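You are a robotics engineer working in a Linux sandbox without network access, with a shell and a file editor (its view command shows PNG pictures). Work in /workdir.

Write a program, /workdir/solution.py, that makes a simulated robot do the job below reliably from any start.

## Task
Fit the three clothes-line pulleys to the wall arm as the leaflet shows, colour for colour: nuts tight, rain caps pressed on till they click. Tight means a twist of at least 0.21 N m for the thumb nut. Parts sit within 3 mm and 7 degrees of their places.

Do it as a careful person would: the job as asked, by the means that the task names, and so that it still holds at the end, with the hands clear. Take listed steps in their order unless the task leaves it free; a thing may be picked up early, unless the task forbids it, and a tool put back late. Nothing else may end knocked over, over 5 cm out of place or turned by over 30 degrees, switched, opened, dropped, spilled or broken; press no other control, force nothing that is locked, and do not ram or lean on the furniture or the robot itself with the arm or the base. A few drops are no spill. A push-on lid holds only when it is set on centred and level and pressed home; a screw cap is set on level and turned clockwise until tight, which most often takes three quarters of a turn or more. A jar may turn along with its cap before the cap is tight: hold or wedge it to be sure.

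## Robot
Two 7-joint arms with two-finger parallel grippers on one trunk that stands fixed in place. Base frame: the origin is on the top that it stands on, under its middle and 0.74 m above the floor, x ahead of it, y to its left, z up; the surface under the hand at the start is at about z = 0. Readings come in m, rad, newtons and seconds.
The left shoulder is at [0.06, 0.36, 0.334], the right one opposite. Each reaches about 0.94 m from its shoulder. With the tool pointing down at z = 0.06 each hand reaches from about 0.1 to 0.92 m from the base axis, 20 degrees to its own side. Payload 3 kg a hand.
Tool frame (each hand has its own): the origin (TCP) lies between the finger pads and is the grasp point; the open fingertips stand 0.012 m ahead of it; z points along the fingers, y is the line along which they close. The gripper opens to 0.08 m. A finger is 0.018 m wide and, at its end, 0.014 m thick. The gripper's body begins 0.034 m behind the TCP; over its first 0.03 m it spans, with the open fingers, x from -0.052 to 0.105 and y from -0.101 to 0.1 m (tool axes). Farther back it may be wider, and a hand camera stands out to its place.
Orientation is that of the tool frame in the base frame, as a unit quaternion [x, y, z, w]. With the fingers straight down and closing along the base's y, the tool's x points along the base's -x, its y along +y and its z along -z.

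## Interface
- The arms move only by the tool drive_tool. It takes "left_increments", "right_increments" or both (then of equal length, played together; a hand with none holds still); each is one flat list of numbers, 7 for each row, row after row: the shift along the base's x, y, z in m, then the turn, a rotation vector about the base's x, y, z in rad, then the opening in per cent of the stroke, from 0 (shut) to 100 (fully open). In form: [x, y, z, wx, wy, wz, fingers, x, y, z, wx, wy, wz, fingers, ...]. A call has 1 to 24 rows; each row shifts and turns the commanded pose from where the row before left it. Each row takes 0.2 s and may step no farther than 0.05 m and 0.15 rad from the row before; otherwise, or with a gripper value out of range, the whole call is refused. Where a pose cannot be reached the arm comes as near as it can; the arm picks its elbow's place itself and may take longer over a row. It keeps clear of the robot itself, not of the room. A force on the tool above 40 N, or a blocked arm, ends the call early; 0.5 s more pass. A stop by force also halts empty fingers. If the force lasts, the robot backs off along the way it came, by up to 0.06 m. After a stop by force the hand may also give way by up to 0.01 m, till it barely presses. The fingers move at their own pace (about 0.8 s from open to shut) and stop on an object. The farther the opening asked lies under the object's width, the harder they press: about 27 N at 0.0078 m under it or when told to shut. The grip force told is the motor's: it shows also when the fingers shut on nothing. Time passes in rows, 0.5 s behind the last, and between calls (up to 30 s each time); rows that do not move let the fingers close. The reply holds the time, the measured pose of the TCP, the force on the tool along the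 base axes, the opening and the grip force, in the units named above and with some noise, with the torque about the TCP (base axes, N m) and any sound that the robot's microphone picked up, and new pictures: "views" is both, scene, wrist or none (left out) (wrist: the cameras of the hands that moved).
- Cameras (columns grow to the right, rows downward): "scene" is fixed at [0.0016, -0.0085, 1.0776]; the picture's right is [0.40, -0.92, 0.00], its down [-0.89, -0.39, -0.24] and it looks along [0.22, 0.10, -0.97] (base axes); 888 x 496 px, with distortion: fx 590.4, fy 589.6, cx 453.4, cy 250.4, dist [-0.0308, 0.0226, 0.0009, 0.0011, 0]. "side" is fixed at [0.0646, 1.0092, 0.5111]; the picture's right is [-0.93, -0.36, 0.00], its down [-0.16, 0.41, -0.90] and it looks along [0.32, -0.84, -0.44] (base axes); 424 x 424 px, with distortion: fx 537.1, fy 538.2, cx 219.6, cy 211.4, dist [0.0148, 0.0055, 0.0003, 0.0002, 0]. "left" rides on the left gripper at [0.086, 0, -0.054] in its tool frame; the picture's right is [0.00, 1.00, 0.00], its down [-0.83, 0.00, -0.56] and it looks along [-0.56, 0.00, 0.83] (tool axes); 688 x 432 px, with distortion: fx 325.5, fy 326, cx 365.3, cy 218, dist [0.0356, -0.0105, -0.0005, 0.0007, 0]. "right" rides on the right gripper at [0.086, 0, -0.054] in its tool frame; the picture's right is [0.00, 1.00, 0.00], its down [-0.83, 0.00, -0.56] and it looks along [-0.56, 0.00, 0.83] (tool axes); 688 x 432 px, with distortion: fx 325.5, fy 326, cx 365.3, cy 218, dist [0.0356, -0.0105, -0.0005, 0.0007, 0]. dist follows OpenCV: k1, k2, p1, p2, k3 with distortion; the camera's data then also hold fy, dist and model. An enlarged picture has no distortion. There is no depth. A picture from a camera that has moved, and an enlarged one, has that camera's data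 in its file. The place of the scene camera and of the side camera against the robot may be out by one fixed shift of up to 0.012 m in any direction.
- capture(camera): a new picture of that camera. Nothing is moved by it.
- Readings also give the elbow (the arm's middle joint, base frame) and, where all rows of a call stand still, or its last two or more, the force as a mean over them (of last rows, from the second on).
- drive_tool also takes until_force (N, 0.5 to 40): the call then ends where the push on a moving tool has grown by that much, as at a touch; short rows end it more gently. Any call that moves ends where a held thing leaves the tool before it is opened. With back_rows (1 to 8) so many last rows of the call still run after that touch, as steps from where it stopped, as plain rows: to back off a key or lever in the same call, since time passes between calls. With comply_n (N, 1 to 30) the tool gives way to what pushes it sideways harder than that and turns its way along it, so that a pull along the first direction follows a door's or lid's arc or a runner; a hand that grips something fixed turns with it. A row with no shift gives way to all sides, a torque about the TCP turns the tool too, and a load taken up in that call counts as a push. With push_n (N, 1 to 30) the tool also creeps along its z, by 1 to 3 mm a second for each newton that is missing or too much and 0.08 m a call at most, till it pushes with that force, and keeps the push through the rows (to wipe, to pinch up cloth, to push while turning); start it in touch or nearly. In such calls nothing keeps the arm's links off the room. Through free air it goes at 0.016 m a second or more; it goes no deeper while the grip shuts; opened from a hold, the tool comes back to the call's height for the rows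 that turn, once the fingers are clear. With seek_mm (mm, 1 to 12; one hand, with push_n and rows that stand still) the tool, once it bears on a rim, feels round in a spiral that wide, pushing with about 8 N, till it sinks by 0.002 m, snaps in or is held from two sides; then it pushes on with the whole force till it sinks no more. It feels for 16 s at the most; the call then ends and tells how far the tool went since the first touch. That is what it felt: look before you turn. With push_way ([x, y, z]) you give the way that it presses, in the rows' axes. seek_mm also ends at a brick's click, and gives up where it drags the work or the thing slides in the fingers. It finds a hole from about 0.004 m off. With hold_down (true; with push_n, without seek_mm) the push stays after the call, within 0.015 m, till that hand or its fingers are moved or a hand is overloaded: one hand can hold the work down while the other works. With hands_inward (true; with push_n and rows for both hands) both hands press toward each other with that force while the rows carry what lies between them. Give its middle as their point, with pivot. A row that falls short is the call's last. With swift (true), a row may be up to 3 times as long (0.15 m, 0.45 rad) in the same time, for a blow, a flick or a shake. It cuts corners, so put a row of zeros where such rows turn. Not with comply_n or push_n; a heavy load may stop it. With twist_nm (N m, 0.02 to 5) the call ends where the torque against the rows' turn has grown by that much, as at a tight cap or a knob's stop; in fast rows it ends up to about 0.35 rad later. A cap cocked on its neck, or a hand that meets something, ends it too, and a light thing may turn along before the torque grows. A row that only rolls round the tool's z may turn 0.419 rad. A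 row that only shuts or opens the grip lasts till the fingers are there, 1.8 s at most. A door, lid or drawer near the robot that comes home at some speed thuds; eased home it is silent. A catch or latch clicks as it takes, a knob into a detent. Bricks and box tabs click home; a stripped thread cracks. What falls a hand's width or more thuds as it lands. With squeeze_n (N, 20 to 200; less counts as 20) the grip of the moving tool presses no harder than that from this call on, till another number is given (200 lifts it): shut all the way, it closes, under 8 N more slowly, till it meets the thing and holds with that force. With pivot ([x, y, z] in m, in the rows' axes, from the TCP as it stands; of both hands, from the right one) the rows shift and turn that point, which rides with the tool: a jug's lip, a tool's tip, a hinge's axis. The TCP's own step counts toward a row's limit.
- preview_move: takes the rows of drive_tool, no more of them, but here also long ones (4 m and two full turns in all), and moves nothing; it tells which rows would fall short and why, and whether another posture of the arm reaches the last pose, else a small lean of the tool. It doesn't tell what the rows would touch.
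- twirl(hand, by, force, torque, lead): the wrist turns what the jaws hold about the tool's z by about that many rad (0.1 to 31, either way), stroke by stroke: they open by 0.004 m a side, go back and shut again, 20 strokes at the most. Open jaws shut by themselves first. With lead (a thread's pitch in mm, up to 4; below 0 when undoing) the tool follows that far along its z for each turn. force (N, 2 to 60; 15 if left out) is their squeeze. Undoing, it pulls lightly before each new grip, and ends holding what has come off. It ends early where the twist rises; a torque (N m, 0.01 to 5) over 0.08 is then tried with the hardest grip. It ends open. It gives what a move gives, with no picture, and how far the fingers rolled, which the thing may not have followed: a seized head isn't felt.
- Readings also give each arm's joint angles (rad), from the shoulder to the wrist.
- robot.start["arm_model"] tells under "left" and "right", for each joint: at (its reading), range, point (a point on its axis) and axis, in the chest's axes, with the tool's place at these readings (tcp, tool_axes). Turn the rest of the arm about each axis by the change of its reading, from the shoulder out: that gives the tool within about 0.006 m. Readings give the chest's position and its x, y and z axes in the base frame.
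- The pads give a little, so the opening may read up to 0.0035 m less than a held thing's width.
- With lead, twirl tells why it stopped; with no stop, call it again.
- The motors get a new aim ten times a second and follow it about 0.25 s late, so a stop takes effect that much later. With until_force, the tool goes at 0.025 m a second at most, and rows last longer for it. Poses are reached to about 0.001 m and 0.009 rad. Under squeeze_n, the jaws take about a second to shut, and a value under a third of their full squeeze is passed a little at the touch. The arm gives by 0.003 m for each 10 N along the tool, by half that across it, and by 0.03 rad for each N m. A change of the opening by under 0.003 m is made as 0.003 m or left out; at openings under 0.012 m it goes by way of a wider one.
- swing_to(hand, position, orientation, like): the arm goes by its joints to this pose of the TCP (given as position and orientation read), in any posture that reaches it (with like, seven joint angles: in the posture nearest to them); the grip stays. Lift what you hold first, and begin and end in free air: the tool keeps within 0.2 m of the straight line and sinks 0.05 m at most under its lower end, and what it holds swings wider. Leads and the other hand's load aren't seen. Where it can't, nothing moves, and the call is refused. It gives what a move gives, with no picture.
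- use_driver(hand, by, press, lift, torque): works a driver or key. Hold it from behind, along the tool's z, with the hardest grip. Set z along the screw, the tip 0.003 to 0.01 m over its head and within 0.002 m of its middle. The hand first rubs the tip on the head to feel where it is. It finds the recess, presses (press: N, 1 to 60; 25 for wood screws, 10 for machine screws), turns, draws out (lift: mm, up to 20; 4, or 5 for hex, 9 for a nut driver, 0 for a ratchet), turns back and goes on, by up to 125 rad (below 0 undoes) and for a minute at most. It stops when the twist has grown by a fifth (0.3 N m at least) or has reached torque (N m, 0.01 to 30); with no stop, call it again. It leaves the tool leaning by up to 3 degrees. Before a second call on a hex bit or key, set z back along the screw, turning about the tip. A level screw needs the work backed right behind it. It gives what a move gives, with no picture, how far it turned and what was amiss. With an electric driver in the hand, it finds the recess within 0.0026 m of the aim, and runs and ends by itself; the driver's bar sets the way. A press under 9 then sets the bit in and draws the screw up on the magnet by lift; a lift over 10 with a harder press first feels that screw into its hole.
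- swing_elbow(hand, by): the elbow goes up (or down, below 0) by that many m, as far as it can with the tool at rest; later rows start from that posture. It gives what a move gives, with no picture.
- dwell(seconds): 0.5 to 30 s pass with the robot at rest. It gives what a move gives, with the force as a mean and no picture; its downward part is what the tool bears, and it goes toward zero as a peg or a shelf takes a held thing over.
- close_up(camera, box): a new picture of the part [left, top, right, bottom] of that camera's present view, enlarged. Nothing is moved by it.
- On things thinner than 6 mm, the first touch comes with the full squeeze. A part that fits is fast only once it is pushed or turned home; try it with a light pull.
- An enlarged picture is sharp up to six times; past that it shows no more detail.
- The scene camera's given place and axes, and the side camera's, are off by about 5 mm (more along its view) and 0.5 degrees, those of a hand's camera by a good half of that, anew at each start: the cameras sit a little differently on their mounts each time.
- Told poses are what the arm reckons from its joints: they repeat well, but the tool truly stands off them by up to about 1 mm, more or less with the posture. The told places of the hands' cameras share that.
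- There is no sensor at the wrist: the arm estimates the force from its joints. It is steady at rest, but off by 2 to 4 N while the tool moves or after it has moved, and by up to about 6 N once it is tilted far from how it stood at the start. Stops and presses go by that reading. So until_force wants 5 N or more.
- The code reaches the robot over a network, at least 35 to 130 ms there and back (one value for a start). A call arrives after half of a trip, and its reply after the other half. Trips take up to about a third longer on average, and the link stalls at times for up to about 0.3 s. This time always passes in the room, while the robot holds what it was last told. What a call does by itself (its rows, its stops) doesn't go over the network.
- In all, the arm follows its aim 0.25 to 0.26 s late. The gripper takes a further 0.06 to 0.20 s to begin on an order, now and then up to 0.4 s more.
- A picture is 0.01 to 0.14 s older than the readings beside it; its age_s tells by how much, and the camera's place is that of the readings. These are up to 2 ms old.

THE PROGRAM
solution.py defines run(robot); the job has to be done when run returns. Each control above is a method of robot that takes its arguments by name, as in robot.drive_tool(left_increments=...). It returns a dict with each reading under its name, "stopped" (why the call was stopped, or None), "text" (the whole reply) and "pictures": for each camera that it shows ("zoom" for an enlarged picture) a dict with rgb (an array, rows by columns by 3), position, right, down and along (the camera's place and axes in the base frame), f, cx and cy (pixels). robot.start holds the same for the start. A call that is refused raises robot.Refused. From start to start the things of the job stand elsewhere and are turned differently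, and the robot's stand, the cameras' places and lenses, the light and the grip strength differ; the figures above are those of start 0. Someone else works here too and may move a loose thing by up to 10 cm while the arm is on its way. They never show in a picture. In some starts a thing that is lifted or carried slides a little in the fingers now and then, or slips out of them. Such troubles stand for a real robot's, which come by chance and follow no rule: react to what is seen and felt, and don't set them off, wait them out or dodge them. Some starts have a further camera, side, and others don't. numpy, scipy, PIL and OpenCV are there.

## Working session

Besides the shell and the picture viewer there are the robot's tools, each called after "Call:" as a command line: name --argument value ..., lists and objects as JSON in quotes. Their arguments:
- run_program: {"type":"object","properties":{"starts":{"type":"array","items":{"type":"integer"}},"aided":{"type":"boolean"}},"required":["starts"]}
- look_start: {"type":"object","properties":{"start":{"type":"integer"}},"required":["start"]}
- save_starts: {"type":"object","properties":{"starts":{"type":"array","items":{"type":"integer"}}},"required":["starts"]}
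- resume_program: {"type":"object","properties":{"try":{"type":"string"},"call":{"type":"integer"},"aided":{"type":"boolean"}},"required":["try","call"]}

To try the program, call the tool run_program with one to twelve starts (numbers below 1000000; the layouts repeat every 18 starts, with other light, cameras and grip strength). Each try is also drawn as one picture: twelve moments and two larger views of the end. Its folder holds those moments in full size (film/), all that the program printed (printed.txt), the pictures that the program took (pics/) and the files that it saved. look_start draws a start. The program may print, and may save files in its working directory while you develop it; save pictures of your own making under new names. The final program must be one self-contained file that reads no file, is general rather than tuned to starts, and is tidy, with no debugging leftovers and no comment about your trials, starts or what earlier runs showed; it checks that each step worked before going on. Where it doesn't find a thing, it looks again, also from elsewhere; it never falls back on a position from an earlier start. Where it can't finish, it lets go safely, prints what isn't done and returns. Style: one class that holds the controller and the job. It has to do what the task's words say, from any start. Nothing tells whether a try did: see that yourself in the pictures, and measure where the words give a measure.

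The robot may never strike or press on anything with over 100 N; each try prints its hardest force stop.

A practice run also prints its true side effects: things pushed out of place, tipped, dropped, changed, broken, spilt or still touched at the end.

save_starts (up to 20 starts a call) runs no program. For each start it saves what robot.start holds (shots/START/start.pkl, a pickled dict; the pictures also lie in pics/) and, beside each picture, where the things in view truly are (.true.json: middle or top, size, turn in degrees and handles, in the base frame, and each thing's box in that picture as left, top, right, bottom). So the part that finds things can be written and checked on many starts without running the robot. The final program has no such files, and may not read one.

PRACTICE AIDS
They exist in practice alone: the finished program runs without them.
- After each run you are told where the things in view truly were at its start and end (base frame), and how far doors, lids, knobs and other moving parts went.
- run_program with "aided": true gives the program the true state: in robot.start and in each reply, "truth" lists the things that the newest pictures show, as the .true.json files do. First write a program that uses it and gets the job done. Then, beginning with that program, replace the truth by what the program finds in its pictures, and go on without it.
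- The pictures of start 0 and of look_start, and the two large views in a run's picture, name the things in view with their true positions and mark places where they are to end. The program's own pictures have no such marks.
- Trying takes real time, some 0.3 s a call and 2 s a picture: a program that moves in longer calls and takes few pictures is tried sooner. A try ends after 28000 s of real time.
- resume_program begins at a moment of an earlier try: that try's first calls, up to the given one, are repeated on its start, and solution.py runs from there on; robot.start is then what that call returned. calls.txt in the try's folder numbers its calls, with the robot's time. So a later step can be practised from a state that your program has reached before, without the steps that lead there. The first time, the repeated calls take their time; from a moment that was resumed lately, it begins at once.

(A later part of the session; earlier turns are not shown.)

```bash
cd /workdir; cat src/c_arms.py
```

```text
# ---------------------------------------------------------------- the arms

SIDE = {"left": 1, "right": -1}
SHOULDER = {hand: np.array([0.06, 0.36 * side, 0.334]) for hand, side in SIDE.items()}
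JOINT_LOW = np.array([-1.728, 0.105, -1.5, -0.576, -3.648])  # joints 2, 4, 5, 6 and 7
JOINT_HIGH = np.array([1.728, 3.037, 1.5, 3.124, 2.077])
WRIST_FLIP = -0.2  # joint 6; beyond it the wrist may turn over
PAD, FINGERTIP = 3.5 * MM * UP, 12 * MM * UP  # in the tool's frame
CAMERA = frame((0.086, 0, -0.054), spin(1, -0.5984) @ spin(2, np.pi / 2))
HAND = make_shape(boxes=[((-20, -103, -62), (20, 103, -34)), ((-31, -106, -125), (31, 103, -62)),
                         ((-54, -18, -85), (-20, 18, -45)), ((20, -7, -100), (82, 7, -65)),
                         ((78, -22, -85), (102, 22, -48)), ((102, -22, -80), (111, 22, -58)),
                         ((-48, -90, -265), (48, 90, -108))])
HAND_CORNERS = np.array([corner for box in HAND.boxes for corner in itertools.product(*box.T)])
POST_PLACES = [(60, 360, 65), (60, -360, 65), (0, 0, 40)]  # x, y and radius of the arms' feet and the camera's mast
POSTS = make_shape(boxes=[((x - r, y - r, -10), (x + r, y + r, 400)) for x, y, r in POST_PLACES])
TRUNK = np.vstack([skin(make_shape(walls=[(0, r, 0, 400)]), 0.02) + (x * MM, y * MM, 0) for x, y, r in POST_PLACES])
OPEN = 0.08
CLEAR_HEIGHT = 0.115  # the fingers and what they hold pass over all things of the job
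LEANS = np.radians([0, 10, 20, 30, 35, 40, 45, 50, -15, -30])


def hand_pose(position, yaw, lean):
    """The fingers point down and close along a level line. At yaw 0 that is the base's y and the
    camera is toward -x; a lean above 0 points the fingers toward the camera's side."""
    return frame(position, spin(2, yaw) @ spin(1, lean) @ np.diag([-1.0, 1, -1]))


def pose_at(point, tool_point, yaw, lean):
    """The hand's pose that has a point of the tool at a point of the room."""
    return hand_pose(point, yaw, lean) @ frame(-np.asarray(tool_point))


def raised(pose, z=CLEAR_HEIGHT):
    return shifted(pose, UP * max(0, z - pose[2, 3]))


def grips(kind, rest):
    """The ways to take hold of a part, as (cost, the hand's pose over its place, the width between the fingers).
    An upset part is taken so that it can be stood upright. The costly ways only get a part to a better place."""
    def grip(point, yaw, lean, higher=0.0):
        lowest = 8.5 * MM * np.cos(lean) + 9 * MM * abs(np.sin(lean)) + 1.5 * MM
        return pose_at((*point[:2], max(point[2], lowest) + higher), PAD, yaw, lean)

    pad, middle = carry(rest.pose, [kind.grip * UP, kind.height / 2 * UP])
    if not rest.upset:
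        across = [(12 + abs(lean), grip(pad + 3 * MM * UP, 0, lean), GUARD_BREADTH) for lean in LEANS if kind is GUARD]
        return [(1.2 * abs(lean), grip(pad, -np.pi / 2, lean), kind.width) for lean in LEANS] + across
    ways = []
    for side, lean in itertools.product((-1, 1), LEANS):
        swing = 0.87 - lean if side > 0 else 0.7 + lean  # how far the hand can then turn it up
        ways += [(37 - 20 * swing + 300 * higher, grip(pad, side * np.pi / 2, lean, higher), kind.width)
                 for higher in (0, 5 * MM, 0.01)]
        if kind is not GUARD:
            ways.append((30 + abs(lean), grip(middle, (1 + side) * np.pi / 2, lean), kind.height))
    top = carry(rest.pose, kind.skin)[:, 2].max()
    return sorted((way for way in ways if carry(way[1], PAD)[2] < top), key=lambda way: way[0])


def to_polar(hand, pose):
    """Bearing and distance from the shoulder, height, yaw against the bearing, and lean."""
    x, y, _ = pose[:3, 3] - SHOULDER[hand]
    bearing, yaw = np.arctan2(y, x), np.arctan2(-pose[0, 1], pose[1, 1])
    along = spin(2, -yaw) @ pose[:3, 2]
    middle = -0.8 * SIDE[hand]
    return np.array([bearing, np.hypot(x, y), pose[2, 3], wrap(yaw - bearing - middle) + middle,
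                     np.arctan2(-along[0], -along[2])])


def from_polar(hand, polar):
    bearing, radius, z, yaw, lean = polar
    x, y = SHOULDER[hand][:2] + radius * np.array([np.cos(bearing), np.sin(bearing)])
    return hand_pose((x, y, z), yaw + bearing, lean)


def polar_path(hand, start, goal):
    """Poses on a way that swings round the shoulder and never winds the wrist past its limits."""
    a, b = to_polar(hand, start), to_polar(hand, goal)
    d = b - a
    length, turn = np.linalg.norm([d[0] * max(a[1], b[1]), d[1], d[2]]), np.hypot(d[0] + d[3], d[4])
    count = int(max(length / 0.035, turn / 0.12)) + 1
    return [from_polar(hand, a + t * d) for t in np.arange(1, count + 1) / count]


def clearance(pose, gap, cloud):
    """The least distance of the hand and its fingers from the table and from a cloud of points."""
    lowest = carry(pose, HAND_CORNERS)[:, 2].min()
    away = np.linalg.norm(cloud - pose[:3, 3], axis=1)
    body = carry(invert(pose), cloud[(away < 0.34) & (cloud[:, 2] > lowest - 0.03)])
    fingers = carry(invert(pose), cloud[away < 0.09])
    return min(lowest - TRAY_FLOOR - 2 * MM, distance(HAND, body).min(initial=0.03) - MM,
               distance(finger_shapes(gap)[1], fingers).min(initial=0.03))


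def strain(hand, pose, gap, cloud):
    """How awkward it is to come down to a pose; inf where it can't be done."""
    room = min(joint_room(hand, pose), joint_room(hand, raised(pose)))
    if room < 0.045:
        return np.inf
    free = clearance(pose, gap, cloud)
    if free < 0.5 * MM:
        return np.inf
    return 0.04 / (room - 0.03) + 2.5 * MM / free + 0.06 * to_polar(hand, pose)[3] ** 2


def easiest(hand, poses, gap, cloud):
    return min(((strain(hand, pose, gap, cloud), pose) for pose in poses), key=lambda option: option[0])


def joint_room(hand, pose):
    """How far (rad) the joints stay from their limits at a pose, in the best posture with the elbow up."""
    mirror = np.diag([1.0, -SIDE[hand], 1])
    q7 = np.linspace(JOINT_LOW[4], JOINT_HIGH[4], 160)
    link6 = mirror @ pose[:3, :3] @ mirror @ spin(2, -q7)
    back = SHOULDER["right"] - mirror @ pose[:3, 3] + link6 @ (-0.088, 0, 0.207)
    upper, fore = np.hypot(0.0825, 0.316), np.hypot(0.0825, 0.384)
    cosine = ((back ** 2).sum(1) - upper ** 2 - fore ** 2) / (2 * upper * fore)
    q4 = np.arccos(np.clip(cosine, -1, 1)) + np.arctan2(0.0825, 0.316) + np.arctan2(0.0825, 0.384)
    a = spin(1, -q4) @ (-0.0825, 0, -0.316) + (0.0825, 0, -0.384)
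    b = np.einsum("nji,nj->ni", link6, back)
    q5 = np.arcsin(np.clip(-b[:, 1] / a[:, 0], -1, 1))
    q6 = wrap(np.arctan2(a[:, 0] * np.cos(q5), a[:, 2]) - np.arctan2(b[:, 0], b[:, 2]) - 1.3) + 1.3
    link3 = link6 @ spin(1, -q6) @ spin(2, -q5) @ spin(1, -q4)
    joints = np.c_[np.arccos(np.clip(link3[:, 2, 2], -1, 1)), q4, q5, q6, q7]
    room = np.minimum(np.minimum(joints - JOINT_LOW, JOINT_HIGH - joints).min(1), 4 * (0.97 - cosine))
    elbow_up = (np.abs(link3[:, 2, 1]) < 0.45) & ((link3[:, :, 1] * np.cross(back, UP)).sum(1) > 0)
    usable = elbow_up & (np.abs(b[:, 1]) < np.abs(a[:, 0]))
    highest = np.where(usable, np.abs(link3[:, 2, 1]), 1).argmin()
    return min(np.where(usable, room, -1).max(), q6[highest] - WRIST_FLIP)
```

```bash
cd /workdir; sed -n 1,430p src/d_job.py
```

```text
# ---------------------------------------------------------------- the job

TIGHT = 0.3  # N m: the 0.21 that is asked for, and the play of the reading
PRESS = 30  # N
OUTLOOKS = {"left": [(0.32, 0.33), (0.32, 0.12), (0.32, 0.52)], "right": [(0.32, -0.17), (0.32, -0.33), (0.32, 0.0)]}


class Mishap(Exception):
    """Something went wrong that another attempt may put right."""


class Stuck(Exception):
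    """The job can't be finished."""


def turns(period):
    return [flat(0, 0, 0, yaw) for yaw in np.arange(0, 2 * np.pi - 0.01, period)]


class PulleyFitter:
    def __init__(self, robot):
        self.robot = robot
        self.readings, self.tool = {}, {}
        self.note(robot.start)
        self.aim = dict(self.tool)
        self.lens = {hand: make_view(robot.start["pictures"][hand]) for hand in SIDE}
        self.mount = {hand: np.eye(4) for hand in SIDE}
        self.opening = {hand: OPEN for hand in SIDE}
        self.working = "right"  # the other hand keeps out of its way
        self.clicked = False
        self.arm = self.leaflet = self.colours = None
        self.trays, self.loose = [], []
        self.stacks = [[], [], []]  # for each stud, the kinds of the parts that are home on it
        self.carried = None  # the part in the working hand
        self.begun = None  # the stud that may have a part on it that isn't home yet
        self.unclear = []  # places that have to be looked at again
        self.levels = [TRAY_FLOOR / 2]  # the heights at which parts are looked for
        self.mistakes = []  # (rest, place) where a closer look showed no such part

    # ------------------------------------------------------------ moving

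    def note(self, reply):
        self.readings.update(reply)
        for hand in SIDE:
            if hand + "_position" in reply:
                axes = Rotation.from_quat(reply[hand + "_orientation"]).as_matrix()
                self.tool[hand] = frame(reply[hand + "_position"], axes)

    def gap(self, hand):
        return self.readings[hand + "_finger_gap"]

    def force(self, hand):
        return np.array(self.readings[hand + "_contact_force"])

    def rows(self, hand, poses):
        """Increments, in the robot's four decimals, that lead through the poses, and where they end."""
        aim, rows = self.aim[hand], []
        for pose in poses:
            step = np.round([*(pose[:3, 3] - aim[:3, 3]), *rotvec(pose[:3, :3] @ aim[:3, :3].T)], 4)
            aim = frame(aim[:3, 3] + step[:3], turned(step[3:]) @ aim[:3, :3])
            rows += [*step.tolist(), 100 * self.opening[hand] / OPEN]
        return {hand + "_increments": rows}, aim

    def drive(self, hand, poses, rest=1, **options):
        """Takes the tool through the poses. Gives the reason if it didn't get there."""
        poses = poses + (poses[-1:] or [self.aim[hand]]) * rest
        for first in range(0, len(poses), 24):
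            rows, aim = self.rows(hand, poses[first:first + 24])
            reply = self.robot.drive_tool(**rows, **options)
            self.note(reply)
            self.clicked |= "snap" in reply["text"]
            give = (6 if "until_force" in options else 2) * MM + 0.4 * MM * np.linalg.norm(self.force(hand))
            astray = apart(aim, self.tool[hand], give, 0.04)
            self.aim[hand] = self.tool[hand] if reply["stopped"] or astray else aim
            if reply["stopped"]:
                return reply["stopped"]
            if apart(aim, self.tool[hand], give + 8 * MM, 0.1) or (astray and first + 24 < len(poses)):
                return "the %s arm fell short" % hand
        return None

    def move(self, hand, poses):
        stopped = self.drive(hand, poses)
        if stopped:
            raise Mishap(stopped)

    def move_to(self, hand, goal):
        self.move(hand, straight(self.aim[hand], goal, 0.025))

    def feel_down(self, hand, goal, force, step=2 * MM):
        """Goes straight to the goal, but stops at a touch. Tells whether it did."""
        return self.drive(hand, straight(self.aim[hand], goal, step), until_force=force) is not None

    def push(self, hand, goal, force, twist=0.0, centre=np.zeros(3)):
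        """Pushes on toward the goal, if need be with a twist to and fro about an upright line.
        Tells whether it came to push with that force."""
        start = self.aim[hand]
        twists = itertools.cycle(twist * np.array([0.5, 1, 0.5, 0, -0.5, -1, -0.5, 0]))
        poses = [about(centre, spin(2, angle)) @ shifted(start, share * (goal - start)[:3, 3])
                 for share, angle in zip(np.linspace(0, 1, 25)[1:], twists)]
        return self.drive(hand, poses, rest=0, until_force=force) is not None

    def lift(self, hand, z=CLEAR_HEIGHT):
        self.drive(hand, straight(self.aim[hand], raised(self.aim[hand], z), 0.02))

    def set_fingers(self, hand, opening, **options):
        self.opening[hand] = min(opening, OPEN)
        self.drive(hand, [], rest=2, **options)

    def route(self, hand, goal):
        """The lowest way to the goal that is clear of things and within the joints' range."""
        start, cloud, options = self.aim[hand], self.cloud(), []
        for z in CLEAR_HEIGHT + np.array([0, 0.04, 0.08, 0.13, 0.2]):
            a, b = raised(start, z), raised(goal, z)
            across = polar_path(hand, a, b)
            margin = min(min(clearance(pose, OPEN, cloud), 0.2 * joint_room(hand, pose)) for pose in across)
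            up, down = (straight(p, q, 0.025) if abs(p[2, 3] - q[2, 3]) > MM else []
                        for p, q in ((start, a), (b, goal)))
            options.append((margin, up + across + down))
            if margin > 0.012:
                break
        return max(options, key=lambda option: option[0])[1]

    def take_turn(self, hand):
        if self.working != hand:
            self.park(self.working)
            self.working = hand

    def travel(self, hand, goal):
        self.take_turn(hand)
        self.move(hand, self.route(hand, goal))

    def park(self, hand):
        self.move(hand, self.route(hand, from_polar(hand, (0.5 * SIDE[hand], 0.39, 0.33, 0, 0.25))))

    def untwist(self, hand):
        """Swings the arm back into its usual posture if its wrist has turned over."""
        for height, radius in ((0.2, 0.42), (0.3, 0.46), (0.38, 0.38)):
            if abs(self.readings[hand + "_joint angles"][4]) < 1.55:
                return
            self.lift(hand, height)
            pose = from_polar(hand, (to_polar(hand, self.tool[hand])[0], radius, 0.25, 0, 0.25))
            try:
                self.note(self.robot.swing_to(hand=hand, position=pose[:3, 3].tolist(),
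                                              orientation=Rotation.from_matrix(pose[:3, :3]).as_quat().tolist(),
                                              like=list(self.robot.start[hand + "_joint angles"])))
            except self.robot.Refused:
                continue
            self.aim[hand] = self.tool[hand]

    def reaches(self, hand, pose):
        """Asks the robot whether it can come down to a pose."""
        poses = self.route(hand, raised(pose)) + [pose]
        rows, _ = self.rows(hand, poses[::-(len(poses) // 24 + 1)][::-1])
        return "fall short" not in self.robot.preview_move(**rows)["text"]

    # ------------------------------------------------------------ what stands on the table

    def fitted(self):
        return [(kind.shape, x * MM, kind.seat) for x, stack in zip(STUDS, self.stacks) for kind in stack]

    def assembly(self):
        return join([(WALL_ARM, 0, 0)] + self.fitted())

    def on_stud(self, stud, z, arm=None):
        return (self.arm if arm is None else arm) @ flat(STUDS[stud] * MM, 0, z)

    def cloud(self):
        """Points on everything that the hands must keep off."""
        points = [TRUNK] + [carry(part.pose, part.kind.skin) for part in self.loose]
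        points += [carry(tray, TRAY_SKIN) for tray in self.trays]
        if self.leaflet is not None:
            points.append(carry(self.leaflet, SHEET_SKIN))
        if self.arm is not None:
            points.append(carry(self.arm, WALL_ARM_SKIN))
            points += [carry(self.on_stud(stud, kind.seat), kind.skin)
                       for stud, stack in enumerate(self.stacks) for kind in stack]
        return np.vstack(points)

    def floor_at(self, point):
        along, across, _ = carry(invert(self.arm), point)
        if BEAM_ENDS[0] < along < BEAM_ENDS[1] and abs(across) < BEAM_HALF:
            return BEAM_TOP
        inside = (np.all(np.abs(carry(invert(tray), point)[:2]) < TRAY_HALF) for tray in self.trays)
        return TRAY_FLOOR if any(inside) else 0.0

    # ------------------------------------------------------------ looking

    def look(self, hand, points=None):
        """A picture from the hand's camera; with points, an enlarged one that holds them."""
        if points is None:
            picture = self.robot.capture(camera=hand)["pictures"][hand]
        else:
            whole = self.lens[hand]
            whole.pose = self.tool[hand] @ CAMERA @ self.mount[hand]
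            pixels, size = project(whole, points), np.array(whole.rgb.shape[1::-1])
            half = size / 2 * np.clip(((np.ptp(pixels, axis=0) + 20) / size).max(), 0.17, 0.99)
            middle = np.clip((pixels.min(0) + pixels.max(0)) / 2, half, size - half)
            box = [int(edge) for edge in (*(middle - half), *(middle + half))]
            picture = self.robot.close_up(camera=hand, box=box)["pictures"]["zoom"]
        view = make_view(picture)
        axes = (view.pose @ invert(CAMERA))[:3, :3]  # a finer reading than the tool's own
        self.tool[hand] = frame(self.tool[hand][:3, 3], axes)
        view.pose = self.tool[hand] @ CAMERA @ self.mount[hand]
        view.screens = [(finger_shapes(self.gap(hand))[1], self.tool[hand])]
        return view

    def go_overhead(self, hand, x, y):
        """Holds the camera high over a place, looking down."""
        poses = [pose_at((x, y, 0.395), CAMERA[:3, 3], 0, lean) for lean in np.radians([34, 42, 50])]
        self.travel(hand, next((pose for pose in poses if joint_room(hand, pose) > 0.1), poses[-1]))

    def go_over_stud(self, hand, stud):
        above = self.on_stud(stud, 0.12)
        poses = [hand_pose(above[:3, 3], yaw_of(above) + turn, lean)
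                 for turn in (np.pi / 2, -np.pi / 2) for lean in (0.17, 0.45)]
        self.travel(hand, easiest(hand, poses, OPEN, self.cloud())[1])

    def spot_tray(self, view):
        poses = [flat(*view.pose[:2, 3]) @ turn for turn in turns(np.radians(3))[:60]]
        pose, share = locate(TRAY, poses, [view], (0.15, 0.24, 0), 4 * MM, ROOM_FREEDOM, keep=6)
        if share < 0.45:
            return None
        self.trays = [tray for tray in self.trays if np.linalg.norm(tray[:2, 3] - pose[:2, 3]) > 0.18]
        self.trays.append(levelled(pose))
        return self.trays[-1]

    def find_arm(self, hand):
        """Looks for the wall arm from above, till it is seen from straight over it."""
        for place in [(0.32, 0.12) if self.arm is None else self.arm[:2, 3], *OUTLOOKS[hand]]:
            for _ in range(3):
                self.go_overhead(hand, *place)
                poses = [flat(*place) @ turn for turn in turns(np.radians(2.5))]
                view = self.look(hand)
                pose, share = locate(self.assembly(), poses, [view], (0.2, 0.27, 0), 4 * MM, ROOM_FREEDOM, keep=6)
                if share < 0.42:
                    break
                if np.linalg.norm(pose[:2, 3] - place) < 0.06:
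                    self.arm = levelled(pose)
                    return
                place = pose[:2, 3]
        raise Stuck("the wall arm is not to be seen")

    def read_leaflet(self, hand):
        for aside in (0, 0.06, -0.06, 0.15, -0.15):
            y = (self.arm if self.leaflet is None else self.leaflet)[1, 3] + aside
            self.travel(hand, hand_pose((0.45, y, 0.32), 0, np.radians(-5)))
            poses = [flat(0.52, y, 0, yaw) for yaw in np.radians(np.arange(-24, 25, 1.5))]
            pose, share = locate(LEAFLET, poses, [self.look(hand)], (0.14, 0.25, 0), 4 * MM, ROOM_FREEDOM, keep=6)
            if share > 0.6:
                self.leaflet = levelled(pose)
                self.colours = read_plan(self.look(hand, carry(pose, PLAN_PANEL[::20, ::20].reshape(-1, 3))), pose)
                if self.colours:
                    return
        raise Stuck("the leaflet can't be read")

    def calibrate(self, hand):
        """Finds how the camera really sits on the hand, from the fingers and the level wall arm."""
        edges = finger_shapes(OPEN)[0]
        for stud in (1, 2, 0):
            self.go_over_stud(hand, stud)
            fingers = [carry(self.tool[hand], edges.points[edges.points[:, 1] * side > 0]) for side in SIDE.values()]
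            beam = carry(self.on_stud(stud, 0), [(x, 0, z) for x in (-0.075, 0.075) for z in (BEAM_TOP, STUD_TOP)])
            views = [self.look(hand, points) for points in (None, *fingers, beam)]
            tool, screens = self.tool[hand], views[0].screens
            for view in views:
                view.screens = []

            def remount(correction):
                for view in views:
                    view.pose = correction @ view.pose

            seen, finger_share = locate(edges, [tool], views, [0.012] * 3, 0.8 * MM, [4 * MM] * 3 + [0.008] * 3)
            remount(tool @ invert(seen))
            arms = [self.arm @ flat(0, 0, 0, yaw) for yaw in (0, -0.015, 0.015)]
            arm, arm_share = locate(self.assembly(), arms, views, (0.012, 0.012, 3 * MM), 1.5 * MM,
                                    [3 * MM] * 3 + [0.01] * 3, screens)
            if min(finger_share, arm_share) < 0.45:
                self.find_arm(hand)
                continue
            level = turned(np.cross(arm[:3, 2], UP))
            remount(frame(tool[:3, 3] - level @ tool[:3, 3], level))
            seen, _ = fit(edges, tool, views, [MM] * 3 + [1e-5, 1e-5, 0.005], (0.6 * MM, 0.4 * MM, 0.3 * MM))
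            remount(tool @ invert(seen))
            self.mount[hand] = invert(tool @ CAMERA) @ views[0].pose
            for view in views:
                view.screens = screens
            return self.measure_arm(views[::3])
        raise Stuck("the %s camera can't make out the wall arm" % hand)

    def measure_arm(self, views, others=()):
        """Where the wall arm is seen in close views: first with all that is on it, then by its own edges."""
        arms = [self.arm @ flat(0, 0, -MM, yaw) for yaw in (0, -0.02, 0.02, -0.045, 0.045)]
        arm, share = locate(self.assembly(), arms, views, (8 * MM, 8 * MM, 0), 1.2 * MM, LEVEL_FREEDOM, others)
        if share < 0.45:
            raise Mishap("the wall arm is not where it was")
        screens = [*others, *((shape, arm @ flat(x, 0, z)) for shape, x, z in self.fitted())]
        freedom = [0.7 * MM, 0.7 * MM, 0.3 * MM, 1e-4, 1e-4, 0.005]
        arm, _ = fit(WALL_ARM, arm, views, freedom, (0.7 * MM, 0.4 * MM, 0.3 * MM), screens)
        self.arm = levelled(arm)
        return arm

    def spot_parts(self, view, middle, half):
        """Forgets the loose parts in an area and gives those that the view shows there, each with its rank.
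        Parts of the kind that is needed next are also looked for lying and, after a drop, on the beam."""
        def inside(pose, margin):
            return np.all(np.abs(pose[:2, 3] - middle) < np.array(half) - margin)

        self.loose = [part for part in self.loose
                      if not (inside(part.pose, 0.035) and in_sight(view, part.pose[None, :3, 3])[0])]
        seen = []
        for size, kind in enumerate((PULLEY, GUARD, NUT, BUSH, CAP)):
            ways = list(itertools.product(kind.rests, self.levels))
            for rest, level in ways if kind is self.next_kind() else ways[:1]:
                poses = [flat(*middle, level, yaw) @ rest.pose for yaw in rest.yaws]
                for pose, share in candidates(rest.shape, poses, [view], (*half, 0), 1.5 * MM, rest.freedom, keep=10):
                    place = pose @ invert(rest.pose)
                    floor = self.floor_at(place[:3, 3])
                    mistakes = sum(rest is taken and not apart(place, at, 8 * MM, 1) for taken, at in self.mistakes)
                    share -= 0.1 * rest.upset + 0.15 * mistakes
                    off_level = max(abs(floor - level), abs(place[2, 3] - level))
                    if share > 0.38 and inside(place, 0.015) and off_level < 9 * MM:
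                        place = levelled(place, floor)
                        part = Bag(kind=kind, rest=rest, place=place, pose=place @ rest.pose, doubtful=share < 0.48,
                                   colour=colour_of(view, kind, pose))
                        seen.append(((part.doubtful, size, -share), part))
        return seen

    def add_part(self, new):
        """Notes a loose part, unless its place is taken."""
        taken = [(part.kind.shape, part.pose) for part in self.loose]
        taken += [(self.assembly(), self.arm), (POSTS, np.eye(4))]
        places = [part.place for part in self.loose] + [self.on_stud(stud, 0) for stud in range(len(STUDS))]
        points = carry(new.pose, new.kind.skin)
        if (all(distance(shape, carry(invert(pose), points)).min() > -MM for shape, pose in taken)
                and all(np.linalg.norm(new.place[:2, 3] - place[:2, 3]) > 0.014 for place in places)):
            self.loose.append(new)

    def scan(self, hand, x, y):
        """Looks for the loose parts round a place."""
        self.opening[hand] = OPEN
        self.go_overhead(hand, x, y)
        half, seen = (0.115, 0.17), []
        lying = [part for part in self.loose if part.rest.upset and not part.doubtful]
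        for middle in np.array([(x - 0.075, y), (x + 0.075, y)]):
            corners = [(*(middle + np.multiply(half, signs)), 0.0)
                       for signs in itertools.product((-0.9, 0.9), repeat=2)]
            seen += self.spot_parts(self.look(hand, corners), middle, half)
        for _, part in sorted(seen, key=lambda ranked: ranked[0]):
            self.add_part(part)
        for part in lying:  # these are easily missed, so one miss only makes them doubtful
            self.add_part(Bag(**dict(vars(part), doubtful=True)))

    def survey(self):
        for hand in SIDE:
            self.lift(hand, 0.34)
        self.find_arm("left")
        self.read_leaflet("left")
        for hand in SIDE:
            self.calibrate(hand)
            for x, y in OUTLOOKS[hand]:
                self.go_overhead(hand, x, y)
                tray = self.spot_tray(self.look(hand))
                if tray is not None:
                    self.scan(hand, *tray[:2, 3])
                    break

    # ------------------------------------------------------------ taking a part

    def hands_for(self, pose):
        return sorted(SIDE, key=lambda hand: np.linalg.norm(pose[:2, 3] - SHOULDER[hand][:2]))

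    def plan_put(self, hand, kind, stud, held, cloud):
        poses = [self.on_stud(stud, kind.lowered) @ turn @ invert(held) for turn in turns(kind.period)]
        return easiest(hand, poses, min(OPEN, kind.width + 0.008), cloud)

    def plans(self, part, stud):
        """The better ways to take a part: on to the stud where the grip allows that, else just off its place."""
        kind, rest, cloud, plans = part.kind, part.rest, self.cloud(), []
        for rank, hand in enumerate(self.hands_for(part.pose)):
            for cost, grasp, width in grips(kind, rest):
                cost += 3 * rank + 4 * part.doubtful
                if sum(plan.cost < cost + 0.3 for plan in plans) >= 3:
                    continue
                held = invert(grasp) @ rest.pose
                poses = [part.place @ turn @ grasp for turn in turns(2 * np.pi if rest.on_side else kind.period)]
                pick_cost, grasp = easiest(hand, poses, min(OPEN, width + 0.012), cloud)
                cost += pick_cost
                goal = None if rest.upset or width != kind.width else stud
                if cost < np.inf and goal is not None:
                    cost += self.plan_put(hand, kind, stud, held, cloud)[0]
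                if cost < np.inf:
                    plans.append(Bag(cost=cost, hand=hand, part=part, stud=goal, grasp=grasp, held=held, width=width))
        return plans

    def best_of(self, plans):
        for plan in sorted(plans, key=lambda plan: plan.cost):
            self.take_turn(plan.hand)
            if self.reaches(plan.hand, plan.grasp):
                return plan
        return None

    def choose(self, kind, studs):
        """The easiest way to bring a loose part of this kind to one of the studs.
        One that lies on the beam is in the way, so it comes first."""
        plans = []
        for part in self.loose:
            fitting = [stud for stud in studs if part.colour in (None, self.colours[stud])]
            if part.kind is kind and fitting:
                plans += self.plans(part, fitting[0])
        return self.best_of(plan for plan in plans if plan.part.place[2, 3] == BEAM_TOP) or self.best_of(plans)

    def make_room(self, kind):
        """A way to move a part that leaves the fingers no room beside one of this kind."""
        wanted = [cKDTree(carry(part.pose, kind.skin)) for part in self.loose if part.kind is kind]
        near = [part for part in self.loose
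                if any(tree.query(carry(part.pose, part.kind.skin))[0].min() < 0.024 for tree in wanted)]
        return self.best_of(plan for part in near for plan in self.plans(part, None))

    def pick(self, plan):
        hand, part, kind, rest = plan.hand, plan.part, plan.part.kind, plan.part.rest
        self.opening[hand] = min(OPEN, plan.width + 0.012)
        self.travel(hand, shifted(plan.grasp, 0.04 * UP))
        expected = plan.grasp @ plan.held @ invert(rest.pose)
        half = (0.012, 0.012, 0)
        view = self.look(hand, np.vstack([carry(part.pose, kind.skin) + shift for shift in lattice(half, half[0])]))
        poses = [expected @ flat(0, 0, -MM, yaw) @ rest.pose for yaw in (0, -0.1, 0.1, -0.2, 0.2)[:len(rest.yaws)]]
        pose, share = locate(rest.shape, poses, [view], half, MM, rest.freedom, [(self.assembly(), self.arm)])
        self.loose = [other for other in self.loose if other is not part]
```

```bash
cd /workdir; sed -n 431,845p src/d_job.py
```

```text
        if share < 0.4 or colour_of(view, kind, pose) != part.colour:
            self.mistakes.append((rest, part.place))
            raise Mishap("the %s is not where it was" % kind.name)
        self.grip(plan, levelled(pose @ invert(rest.pose), expected[2, 3]) @ rest.pose @ invert(plan.held), plan.held)

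    def grip(self, plan, grasp, held):
        hand, kind = plan.hand, plan.part.kind
        self.move_to(hand, shifted(grasp, 0.025 * UP))
        if self.feel_down(hand, grasp, 8, step=4 * MM):
            if self.tool[hand][2, 3] > grasp[2, 3] + 3 * MM:
                raise Mishap("the fingers met something on their way to the %s" % kind.name)
            self.move_to(hand, shifted(self.tool[hand], MM * UP))
        self.set_fingers(hand, 0, squeeze_n=30)
        self.check_hold(hand, kind, plan.width)
        self.carried = Bag(kind=kind, held=held)

    def check_hold(self, hand, kind, width=None):
        if self.gap(hand) < 0.01:
            self.carried = None
        if not -3.5 * MM < self.gap(hand) - (width or kind.width) < 2 * MM:
            raise Mishap("the %s is not between the fingers" % kind.name)

    def let_go(self, hand):
        """Takes the load off the hand, opens it a little and draws it up."""
        push = self.force(hand)[2]
        if push > 5:
            self.drive(hand, [shifted(self.aim[hand], push * 0.3 * MM * UP)])
        if self.opening[hand] == 0:
            self.set_fingers(hand, self.gap(hand) + 0.01)
        self.carried = None
        self.lift(hand)

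    def trouble_after(self, kind, pose):
        """How awkward it would be to turn a part upright that is let go in a pose."""
        rest = min(kind.rests, key=lambda rest: abs(tilt_of(rest.pose) - tilt_of(pose)))
        if not rest.upset:
            return 0.0
        x, y, _ = carry(pose, kind.height / 2 * UP)
        yaw = np.arctan2(pose[0, 2], -pose[1, 2]) if rest.on_side else yaw_of(pose)
        place = flat(x, y, self.floor_at((x, y, 0)), yaw)
        part = Bag(kind=kind, rest=rest, place=place, pose=place @ rest.pose, doubtful=False)
        return min((plan.cost for plan in self.plans(part, None)), default=50.0)

    def set_down(self, hand):
        """Stands the carried part on a free place, as upright as the hand can hold it."""
        kind, held, cloud = self.carried.kind, self.carried.held, self.cloud()
        spots = lattice((0.11, 0.4), 0.02) + (0.33, self.arm[1, 3])
        free = cKDTree(cloud[:, :2]).query(spots)[0] - np.hypot(*kind.skin[:, :2].T).max()
        radius = np.linalg.norm(spots - SHOULDER[hand][:2], axis=1)
        awkward = 0.02 / np.clip(free, 1e-6, 0.1) + 2 * np.abs(radius - 0.45)
        spots = [spots[i] for i in np.argsort(awkward)[:60:4] if free[i] > 0.01]
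        leans = np.radians(np.arange(-40, 51, 5))
        for lean in sorted(leans, key=lambda lean: tilt_of(hand_pose((0, 0, 0), 0, lean) @ held) + 0.3 * abs(lean)):
            low = carry(hand_pose((0, 0, 0), 0, lean) @ held, kind.skin)[:, 2].min()
            poses = [hand_pose((*spot, self.floor_at((*spot, 0)) - low), yaw, lean)
                     for spot in spots for yaw in np.arange(12) * np.pi / 6]
            costs = np.array([strain(hand, pose, min(OPEN, self.gap(hand) + 0.011), cloud) for pose in poses])
            easy = [i for i in np.argsort(costs)[:40] if costs[i] < 4]
            for i in sorted(easy, key=lambda i: costs[i] + self.trouble_after(kind, poses[i] @ held))[:2]:
                if self.reaches(hand, poses[i]):
                    self.unclear.append(poses[i][:2, 3])
                    self.travel(hand, shifted(poses[i], 0.025 * UP))
                    self.feel_down(hand, shifted(poses[i], -6 * MM * UP), 6)
                    return self.let_go(hand)
        raise Stuck("there is no place to set the %s down" % kind.name)

    # ------------------------------------------------------------ putting it on

    def measure_held(self, view, hand, kind, held):
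        """The part's pose in the hand: it may have slid or swung between the pads."""
        swings = [about(PAD, spin(1, angle)) for angle in np.radians(np.arange(-48, 49, 4))]
        rolls = [flat(0, 0, 0, yaw) for yaw in ((0, -0.17, 0.17) if kind is NUT else (0,))]
        freedom = [MM, 3 * MM, 3 * MM, 0.05, 0.01, 0.1 if kind is NUT else 0.02]

        def look_for(tried, half):
            poses = [self.tool[hand] @ swing @ held @ roll for swing in tried for roll in rolls]
            return locate(kind.shape, poses, [view], [half] * 3, MM, freedom)

        pose, share = look_for([np.eye(4)], 2 * MM)
        if share < 0.55:
            swung, swung_share = look_for(swings, 0.01)
            if swung_share > share + 0.15:
                pose, share = swung, swung_share
        if share < 0.3:
            raise Mishap("the %s can't be made out in the fingers" % kind.name)
        return invert(self.tool[hand]) @ pose

    def put_pose(self, hand, stud):
        cost, pose = self.plan_put(hand, self.carried.kind, stud, self.carried.held, self.cloud())
        if cost == np.inf:
            raise Mishap("the %s sits too crooked in the fingers" % self.carried.kind.name)
        return pose

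    def line_up(self, hand, stud):
        """Holds the carried part just over the stud, by sight. Gives the hand's pose that would
        have its foot on the table."""
        part, kind, hover = self.carried, self.carried.kind, STUD_TOP + 0.018
        self.travel(hand, shifted(self.put_pose(hand, stud), (hover - kind.lowered) * UP))
        for _ in range(6):
            self.check_hold(hand, kind)
            beam = carry(self.on_stud(stud, 0), [(x, y, BEAM_TOP) for x in (-0.04, 0.04) for y in (-0.02, 0.02)])
            close = self.look(hand, np.vstack([carry(self.tool[hand] @ part.held, kind.skin), beam]))
            part.held = self.measure_held(close, hand, kind, part.held)
            pose = self.tool[hand] @ part.held
            if tilt_of(pose) > 0.12:
                self.travel(hand, shifted(self.put_pose(hand, stud), (hover - kind.lowered) * UP))
                continue
            place = self.on_stud(stud, 0, self.measure_arm([self.look(hand), close], [(kind.shape, pose)]))
            turn = wrap(yaw_of(place) - yaw_of(pose), np.pi) if kind is GUARD else 0
            upright = spin(2, turn) @ turned(np.cross(pose[:3, 2], UP)) @ pose[:3, :3]
            base = frame(place[:3, 3], upright) @ invert(part.held)
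            if not apart(self.tool[hand], shifted(base, hover * UP), 3 * MM, 0.04):
                return base
            self.move_to(hand, shifted(base, hover * UP))
        raise Mishap("the %s won't line up with its stud" % kind.name)

    def thread_on(self, hand, kind, base):
        """Takes the carried part down its stud, feeling for the way where it catches. Tells whether it is on."""
        def foot():
            return self.tool[hand][2, 3] - base[2, 3]

        def down_to(height):
            return shifted(self.aim[hand], (base[2, 3] + height - self.aim[hand][2, 3]) * UP)

        def sink_to(height, force, step):
            touched = self.feel_down(hand, down_to(height), force, step)
            self.check_hold(hand, kind)
            return touched

        entry = STUD_TOP - kind.mouth
        self.move_to(hand, shifted(base, (STUD_TOP + 3 * MM) * UP))
        self.check_hold(hand, kind)
        if kind is GUARD and sink_to(entry + 3 * MM, 9, 4 * MM):
            return False
        if sink_to(entry - 5 * MM, 7, MM) and foot() > entry - 4 * MM:
            self.drive(hand, [], rest=2, push_n=8, seek_mm=3, push_way=[0, 0, -1])
            self.check_hold(hand, kind)
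            if foot() > entry - 4 * MM:
                return False
        if kind is CAP and not self.clicked:
            sink_to(kind.seat - 0.008, 28 - np.clip(self.force(hand)[2] - 3, 0, 12), MM)
        elif foot() > kind.lowered + MM:
            sink_to(kind.lowered - 1.5 * MM, 9, 2.5 * MM)
        if kind is GUARD and foot() > kind.seat + 2.5 * MM:
            self.push(hand, down_to(kind.seat - 1.5 * MM), 12, 0.05, (base @ self.carried.held)[:3, 3])
            self.check_hold(hand, kind)
        return kind is not GUARD or foot() < kind.seat + 2.5 * MM

    def put(self, hand, stud):
        for nudge in (0, -1, 1, -2, 2):
            base = self.line_up(hand, stud)
            if self.thread_on(hand, self.carried.kind, shifted(base, nudge * MM * unit(base[:3, 0] * (1, 1, 0)))):
                return self.let_go(hand)
        raise Mishap("the %s won't go onto its stud" % self.carried.kind.name)

    def see_on_stud(self, hand, kind, stud):
        """The pose of a part on a stud, from the table under that stud; None if it isn't on it."""
        self.set_fingers(hand, OPEN)
        ends = [(x, y, z) for x in (-0.04, 0.04) for y in (-0.03, 0.03) for z in (BEAM_TOP, STUD_TOP + 0.015)]
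        close = self.look(hand, carry(self.on_stud(stud, 0), ends))
        arm = self.measure_arm([self.look(hand), close], [(kind.shape, self.on_stud(stud, kind.lowered))])
        span = (STUD_TOP - kind.mouth - kind.seat) / 2
        hole = (kind.mouth + kind.height) / 2 * UP
        ways = spin(2, np.pi / 4 * np.array([0, 4, 1, 2, 3, 5, 6, 7]))
        cocked = [np.eye(4)] + [about(hole, turned(way @ (0.22, 0, 0))) for way in ways]
        for tilts, play in ((cocked[:3], 0.05) if kind is GUARD else (cocked[:1], 0.01), (cocked, 0.1)):
            poses = [self.on_stud(stud, kind.seat + span, arm) @ flat(0, 0, 0, yaw) @ tilt
                     for yaw in kind.rests[0].yaws for tilt in tilts]
            pose, share = locate(kind.shape, poses, [close], (MM, MM, span + 2 * MM), 0.8 * MM,
                                 [MM, MM, 3 * MM, play, play, 0.1], [(self.assembly(), arm)])
            pose = invert(self.on_stud(stud, 0, arm)) @ pose
            if share > 0.4 and np.linalg.norm(carry(pose, hole)[:2]) < 4 * MM:
                return pose
        return None

    # ------------------------------------------------------------ making it fast

    def upright_hand(self, stud):
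        """The hand for work that wants the fingers straight down over a stud."""
        def room(hand):
            bearing, radius = to_polar(hand, self.on_stud(stud, 0))[:2]
            return joint_room(hand, from_polar(hand, (bearing, radius, CLEAR_HEIGHT, -0.8 * SIDE[hand], 0)))
        return self.working if room(self.working) > 0.15 else max(SIDE, key=room)

    def work_down(self, hand, home, centre):
        """Keeps up a push and twists to and fro under it, which frees a part that jams on its way down.
        The push grows step by step, as the hand shoots on when the part comes free."""
        for force, twist in ((10, 0.25), (14, 0.25), (18, 0.35), (22, 0.35), (25, 0.5), (28, 0.35), (28, 0.5)):
            self.drive(hand, [], rest=3, push_n=force)
            eased = shifted(self.aim[hand], 0.12 * MM * self.force(hand) * (1, 1, 0))
            angles = twist * np.sin(np.linspace(0, 2 * np.pi, 23)[1:])
            self.drive(hand, [about(centre, spin(2, angle)) @ eased for angle in angles], rest=2, push_n=force)
            if self.tool[hand][2, 3] < home[2, 3] + 2 * MM:
                break
        self.aim[hand] = self.tool[hand]
        self.drive(hand, [shifted(self.aim[hand], 0.02 * UP)], rest=2)

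    def press(self, kind, stud, foot):
        """Presses a part down with the flat fingertips, beside the stud. Tells whether it did so with full force."""
        hand = self.upright_hand(stud)
        gap = 0.0 if kind is CAP else 0.009 if kind is BUSH else 0.024
        top = self.on_stud(stud, kind.seat + kind.height)[:3, 3]
        cloud = self.cloud()
        cloud = cloud[np.linalg.norm(cloud[:, :2] - top[:2], axis=1) > 0.03]
        poses = [pose_at(top, FINGERTIP, yaw, 0) for yaw in np.radians(np.arange(0, 360, 15))]
        home = easiest(hand, poses, gap, cloud)[1]
        self.opening[hand] = gap
        self.travel(hand, raised(home))
        rise = foot - kind.seat
        self.feel_down(hand, shifted(home, (rise + 2 * MM) * UP), 15, step=4 * MM)
        if kind is not CAP and rise > 2 * MM:
            self.work_down(hand, home, top)
        firm = self.push(hand, shifted(home, -0.018 * UP), PRESS)
        self.lift(hand)
        return firm

    def grip_on_stud(self, kind, stud, pose):
        """Takes hold of a part on a stud, given its pose from the table under that stud. Gives the hand."""
        place = self.on_stud(stud, pose[2, 3]) @ flat(0, 0, 0, yaw_of(pose))
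        part = Bag(kind=kind, rest=kind.rests[0], place=place, pose=place, doubtful=False)
        plan = self.best_of(plan for plan in self.plans(part, stud) if plan.stud == stud)
        if plan is None:
            raise Stuck("the %s sits badly and can't be reached" % kind.name)
        self.opening[plan.hand] = OPEN
        self.travel(plan.hand, shifted(plan.grasp, 0.04 * UP))
        self.grip(plan, plan.grasp, invert(plan.grasp) @ self.on_stud(stud, 0) @ pose)
        return plan.hand

    def put_again(self, kind, stud, pose):
        """Takes a part that sits badly off its stud and puts it on anew."""
        hand = self.grip_on_stud(kind, stud, pose)
        self.feel_down(hand, raised(self.aim[hand]), 15, step=4 * MM)
        self.put(hand, stud)

    def reseat_guard(self, stud, nut_foot):
        """Loosens a nut and works the guard under it back into its slots."""
        self.turn_nut(stud, nut_foot, undo=True)
        self.see_on_stud(self.working, NUT, stud)
        hand = self.grip_on_stud(GUARD, stud, flat(0, 0, GUARD.seat + nut_foot - NUT.seat))
        self.carried = None  # the nut keeps it on the stud
        self.push(hand, shifted(self.aim[hand], -0.009 * UP), 12, 0.05, self.on_stud(stud, 0)[:3, 3])
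        self.let_go(hand)

    def twist_held(self, hand):
        """Turns a nut slowly on by one flat. Gives the twist that it withstood, or 0 if it went along."""
        torques, gaps = [], []
        for _ in range(14):
            self.drive(hand, [self.aim[hand] @ flat(0, 0, 0, 0.045)], rest=0)
            torques.append(self.readings[hand + "_wrist_torque"][2])
            gaps.append(self.gap(hand))
        return np.ptp(torques) if np.ptp(gaps) > 0.3 * MM else 0.0

    def turn_nut(self, stud, foot, undo=False):
        """Screws a nut down, stroke by stroke, or undoes it by one stroke. Tells whether it is then tight."""
        hand, loose = self.upright_hand(stud), NUT.width + 0.012
        bearing, radius = to_polar(hand, self.on_stud(stud, 0))[:2]

        def at(yaw, to_go):
            return from_polar(hand, (bearing, radius, NUT.seat + 0.0165 + max(0, to_go) * PITCH / (2 * np.pi), yaw, 0))

        def roll(start, end, step, to_go, lead):
            yaws = np.linspace(start, end, int(abs(end - start) / step) + 2)
            self.move(hand, [at(yaw, to_go + lead * (yaw - start)) for yaw in yaws])

        cloud = self.cloud()
        yaws = np.arange(-2.6, 2.61, 0.1) - 0.8 * SIDE[hand]
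        usable = np.array([joint_room(hand, at(yaw, 0)) > 0.12 and clearance(at(yaw, 0), loose, cloud) > 2 * MM
                           for yaw in yaws])
        yaws = max(np.split(yaws[usable], np.flatnonzero(np.diff(np.flatnonzero(usable)) > 1) + 1), key=len)
        if len(yaws) < 10:
            raise Stuck("there is no room to turn the thumb nut")
        first, stroke = yaws[0 if undo else -1], yaws[-1] - yaws[0]
        to_go, tight = (foot - NUT.seat) / PITCH * 2 * np.pi, False
        self.opening[hand] = loose
        self.travel(hand, raised(at(first, to_go)))
        self.feel_down(hand, at(first, to_go), 8, step=4 * MM)
        if undo:
            self.set_fingers(hand, 0, squeeze_n=40)
            roll(first, first + stroke, 0.26, to_go, 1)
            self.set_fingers(hand, loose)
        while not undo and not tight and to_go > -9:
            self.set_fingers(hand, 0, squeeze_n=30)
            self.check_hold(hand, NUT)
            turn = min(stroke - 0.7, max(to_go + 1.5, 2.5)) if to_go < stroke else stroke
            roll(first, first - turn, 0.26, to_go, 1)
            to_go -= turn
            tight = to_go < 0 and self.twist_held(hand) > TIGHT
            self.set_fingers(hand, loose)
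            if not tight:
                roll(to_polar(hand, self.aim[hand])[3], first, 0.38, to_go, 0)
        self.lift(hand)
        return tight

    def make_fast(self, kind, stud):
        """Gets a part that was let go on a stud all the way home. Tells whether it is on the stud."""
        tight, firm_presses = False, 0
        for _ in range(8):
            pose = self.see_on_stud(self.working, kind, stud)
            if pose is None:
                return False
            foot = carry(pose, kind.skin)[:, 2].max() - kind.height
            fast = {NUT: tight, CAP: self.clicked or firm_presses > 1, GUARD: abs(wrap(yaw_of(pose), np.pi)) < 0.05}
            if fast.get(kind, True) and foot < kind.seat + kind.slack + MM * firm_presses:
                self.stacks[stud].append(kind)
                return True
            if kind is NUT and tight:  # tight but too high: its guard has left the slots
                self.reseat_guard(stud, foot)
                tight = False
            elif kind is NUT:
                tight = self.turn_nut(stud, foot)
            elif kind is GUARD:
                self.put_again(kind, stud, pose)
            else:
                firm_presses = min(2, firm_presses + self.press(kind, stud, foot))
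        raise Stuck("the %s won't go home" % kind.name)

    # ------------------------------------------------------------ the steps

    def withdraw(self):
        """Gets the working hand clear, without dropping what it carries."""
        if self.carried and self.gap(self.working) > 0.01:
            self.lift(self.working)
        else:
            self.let_go(self.working)
        self.untwist(self.working)

    def next_kind(self):
        return next((kind for kind in STEPS if any(kind not in stack for stack in self.stacks)), None)

    def put_right(self):
        """Deals with what an attempt that went wrong has left."""
        if self.begun is not None:
            self.find_arm(self.working)
        if self.carried:
            self.set_down(self.working)
            if self.begun is not None and self.stacks[self.begun][-1:] == [GUARD]:
                self.stacks[self.begun].pop()  # it may have left its slots, so it is checked again
            else:
                self.begun = None
        if self.begun is not None:
            self.go_over_stud(self.working, self.begun)
            if not self.make_fast(STEPS[len(self.stacks[self.begun])], self.begun):
                self.unclear.append(self.on_stud(self.begun, 0)[:2, 3])
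                self.levels[1:] = [BEAM_TOP]
            self.begun = None
        while self.unclear:
            x, y = self.unclear.pop()
            self.scan(self.hands_for(flat(x, y))[0], x, y)

    def search_for(self, kind, studs):
        for hand in sorted(SIDE, key=lambda hand: hand != self.working):
            for x, y in OUTLOOKS[hand]:
                self.scan(hand, x, y)
                plan = self.choose(kind, studs)
                if plan:
                    return plan
        return None

    def fit_parts(self, count):
        """Goes on, in the leaflet's order, till so many parts are home."""
        for _ in range(10):
            self.put_right()
            if sum(map(len, self.stacks)) >= count:
                return
            kind = self.next_kind()
            studs = [stud for stud, stack in enumerate(self.stacks) if kind not in stack]
            plan = self.choose(kind, studs) or self.search_for(kind, studs) or self.make_room(kind)
            if plan is None:
                raise Stuck("no %s can be found and reached" % kind.name)
            self.unclear = [plan.part.place[:2, 3]]
            self.pick(plan)
            if plan.stud is None:
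                self.unclear = []
                continue
            self.begun, self.clicked = plan.stud, False
            self.put(plan.hand, plan.stud)
            if self.make_fast(kind, plan.stud):
                self.begun, self.unclear = None, []
        raise Stuck("too many attempts with one part")

    def persist(self, action, *arguments):
        for _ in range(10):
            try:
                return action(*arguments)
            except (Mishap, self.robot.Refused) as mishap:
                print("Trying again:", mishap)
                self.withdraw()
        raise Stuck("too many mishaps")

    def leave(self):
        """Ends with empty hands, clear of the work."""
        self.withdraw()
        if self.carried:
            self.set_down(self.working)
        self.park(self.working)

    def run(self):
        try:
            self.persist(self.survey)
            for done in range(len(STUDS) * len(STEPS)):
                self.persist(self.fit_parts, done + 1)
            print("All three pulleys are fitted.")
        except (Stuck, self.robot.Refused) as reason:
            print("Not finished:", reason)
            for stud, stack in enumerate(self.stacks):
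                lacking = ", ".join(kind.name for kind in STEPS[len(stack):])
                print("Stud %d from the wall plate still lacks: %s" % (stud + 1, lacking or "nothing"))
        try:
            self.persist(self.leave)
        except (Stuck, self.robot.Refused) as reason:
            print("The hand could not be cleared:", reason)


def run(robot):
    PulleyFitter(robot).run()
```

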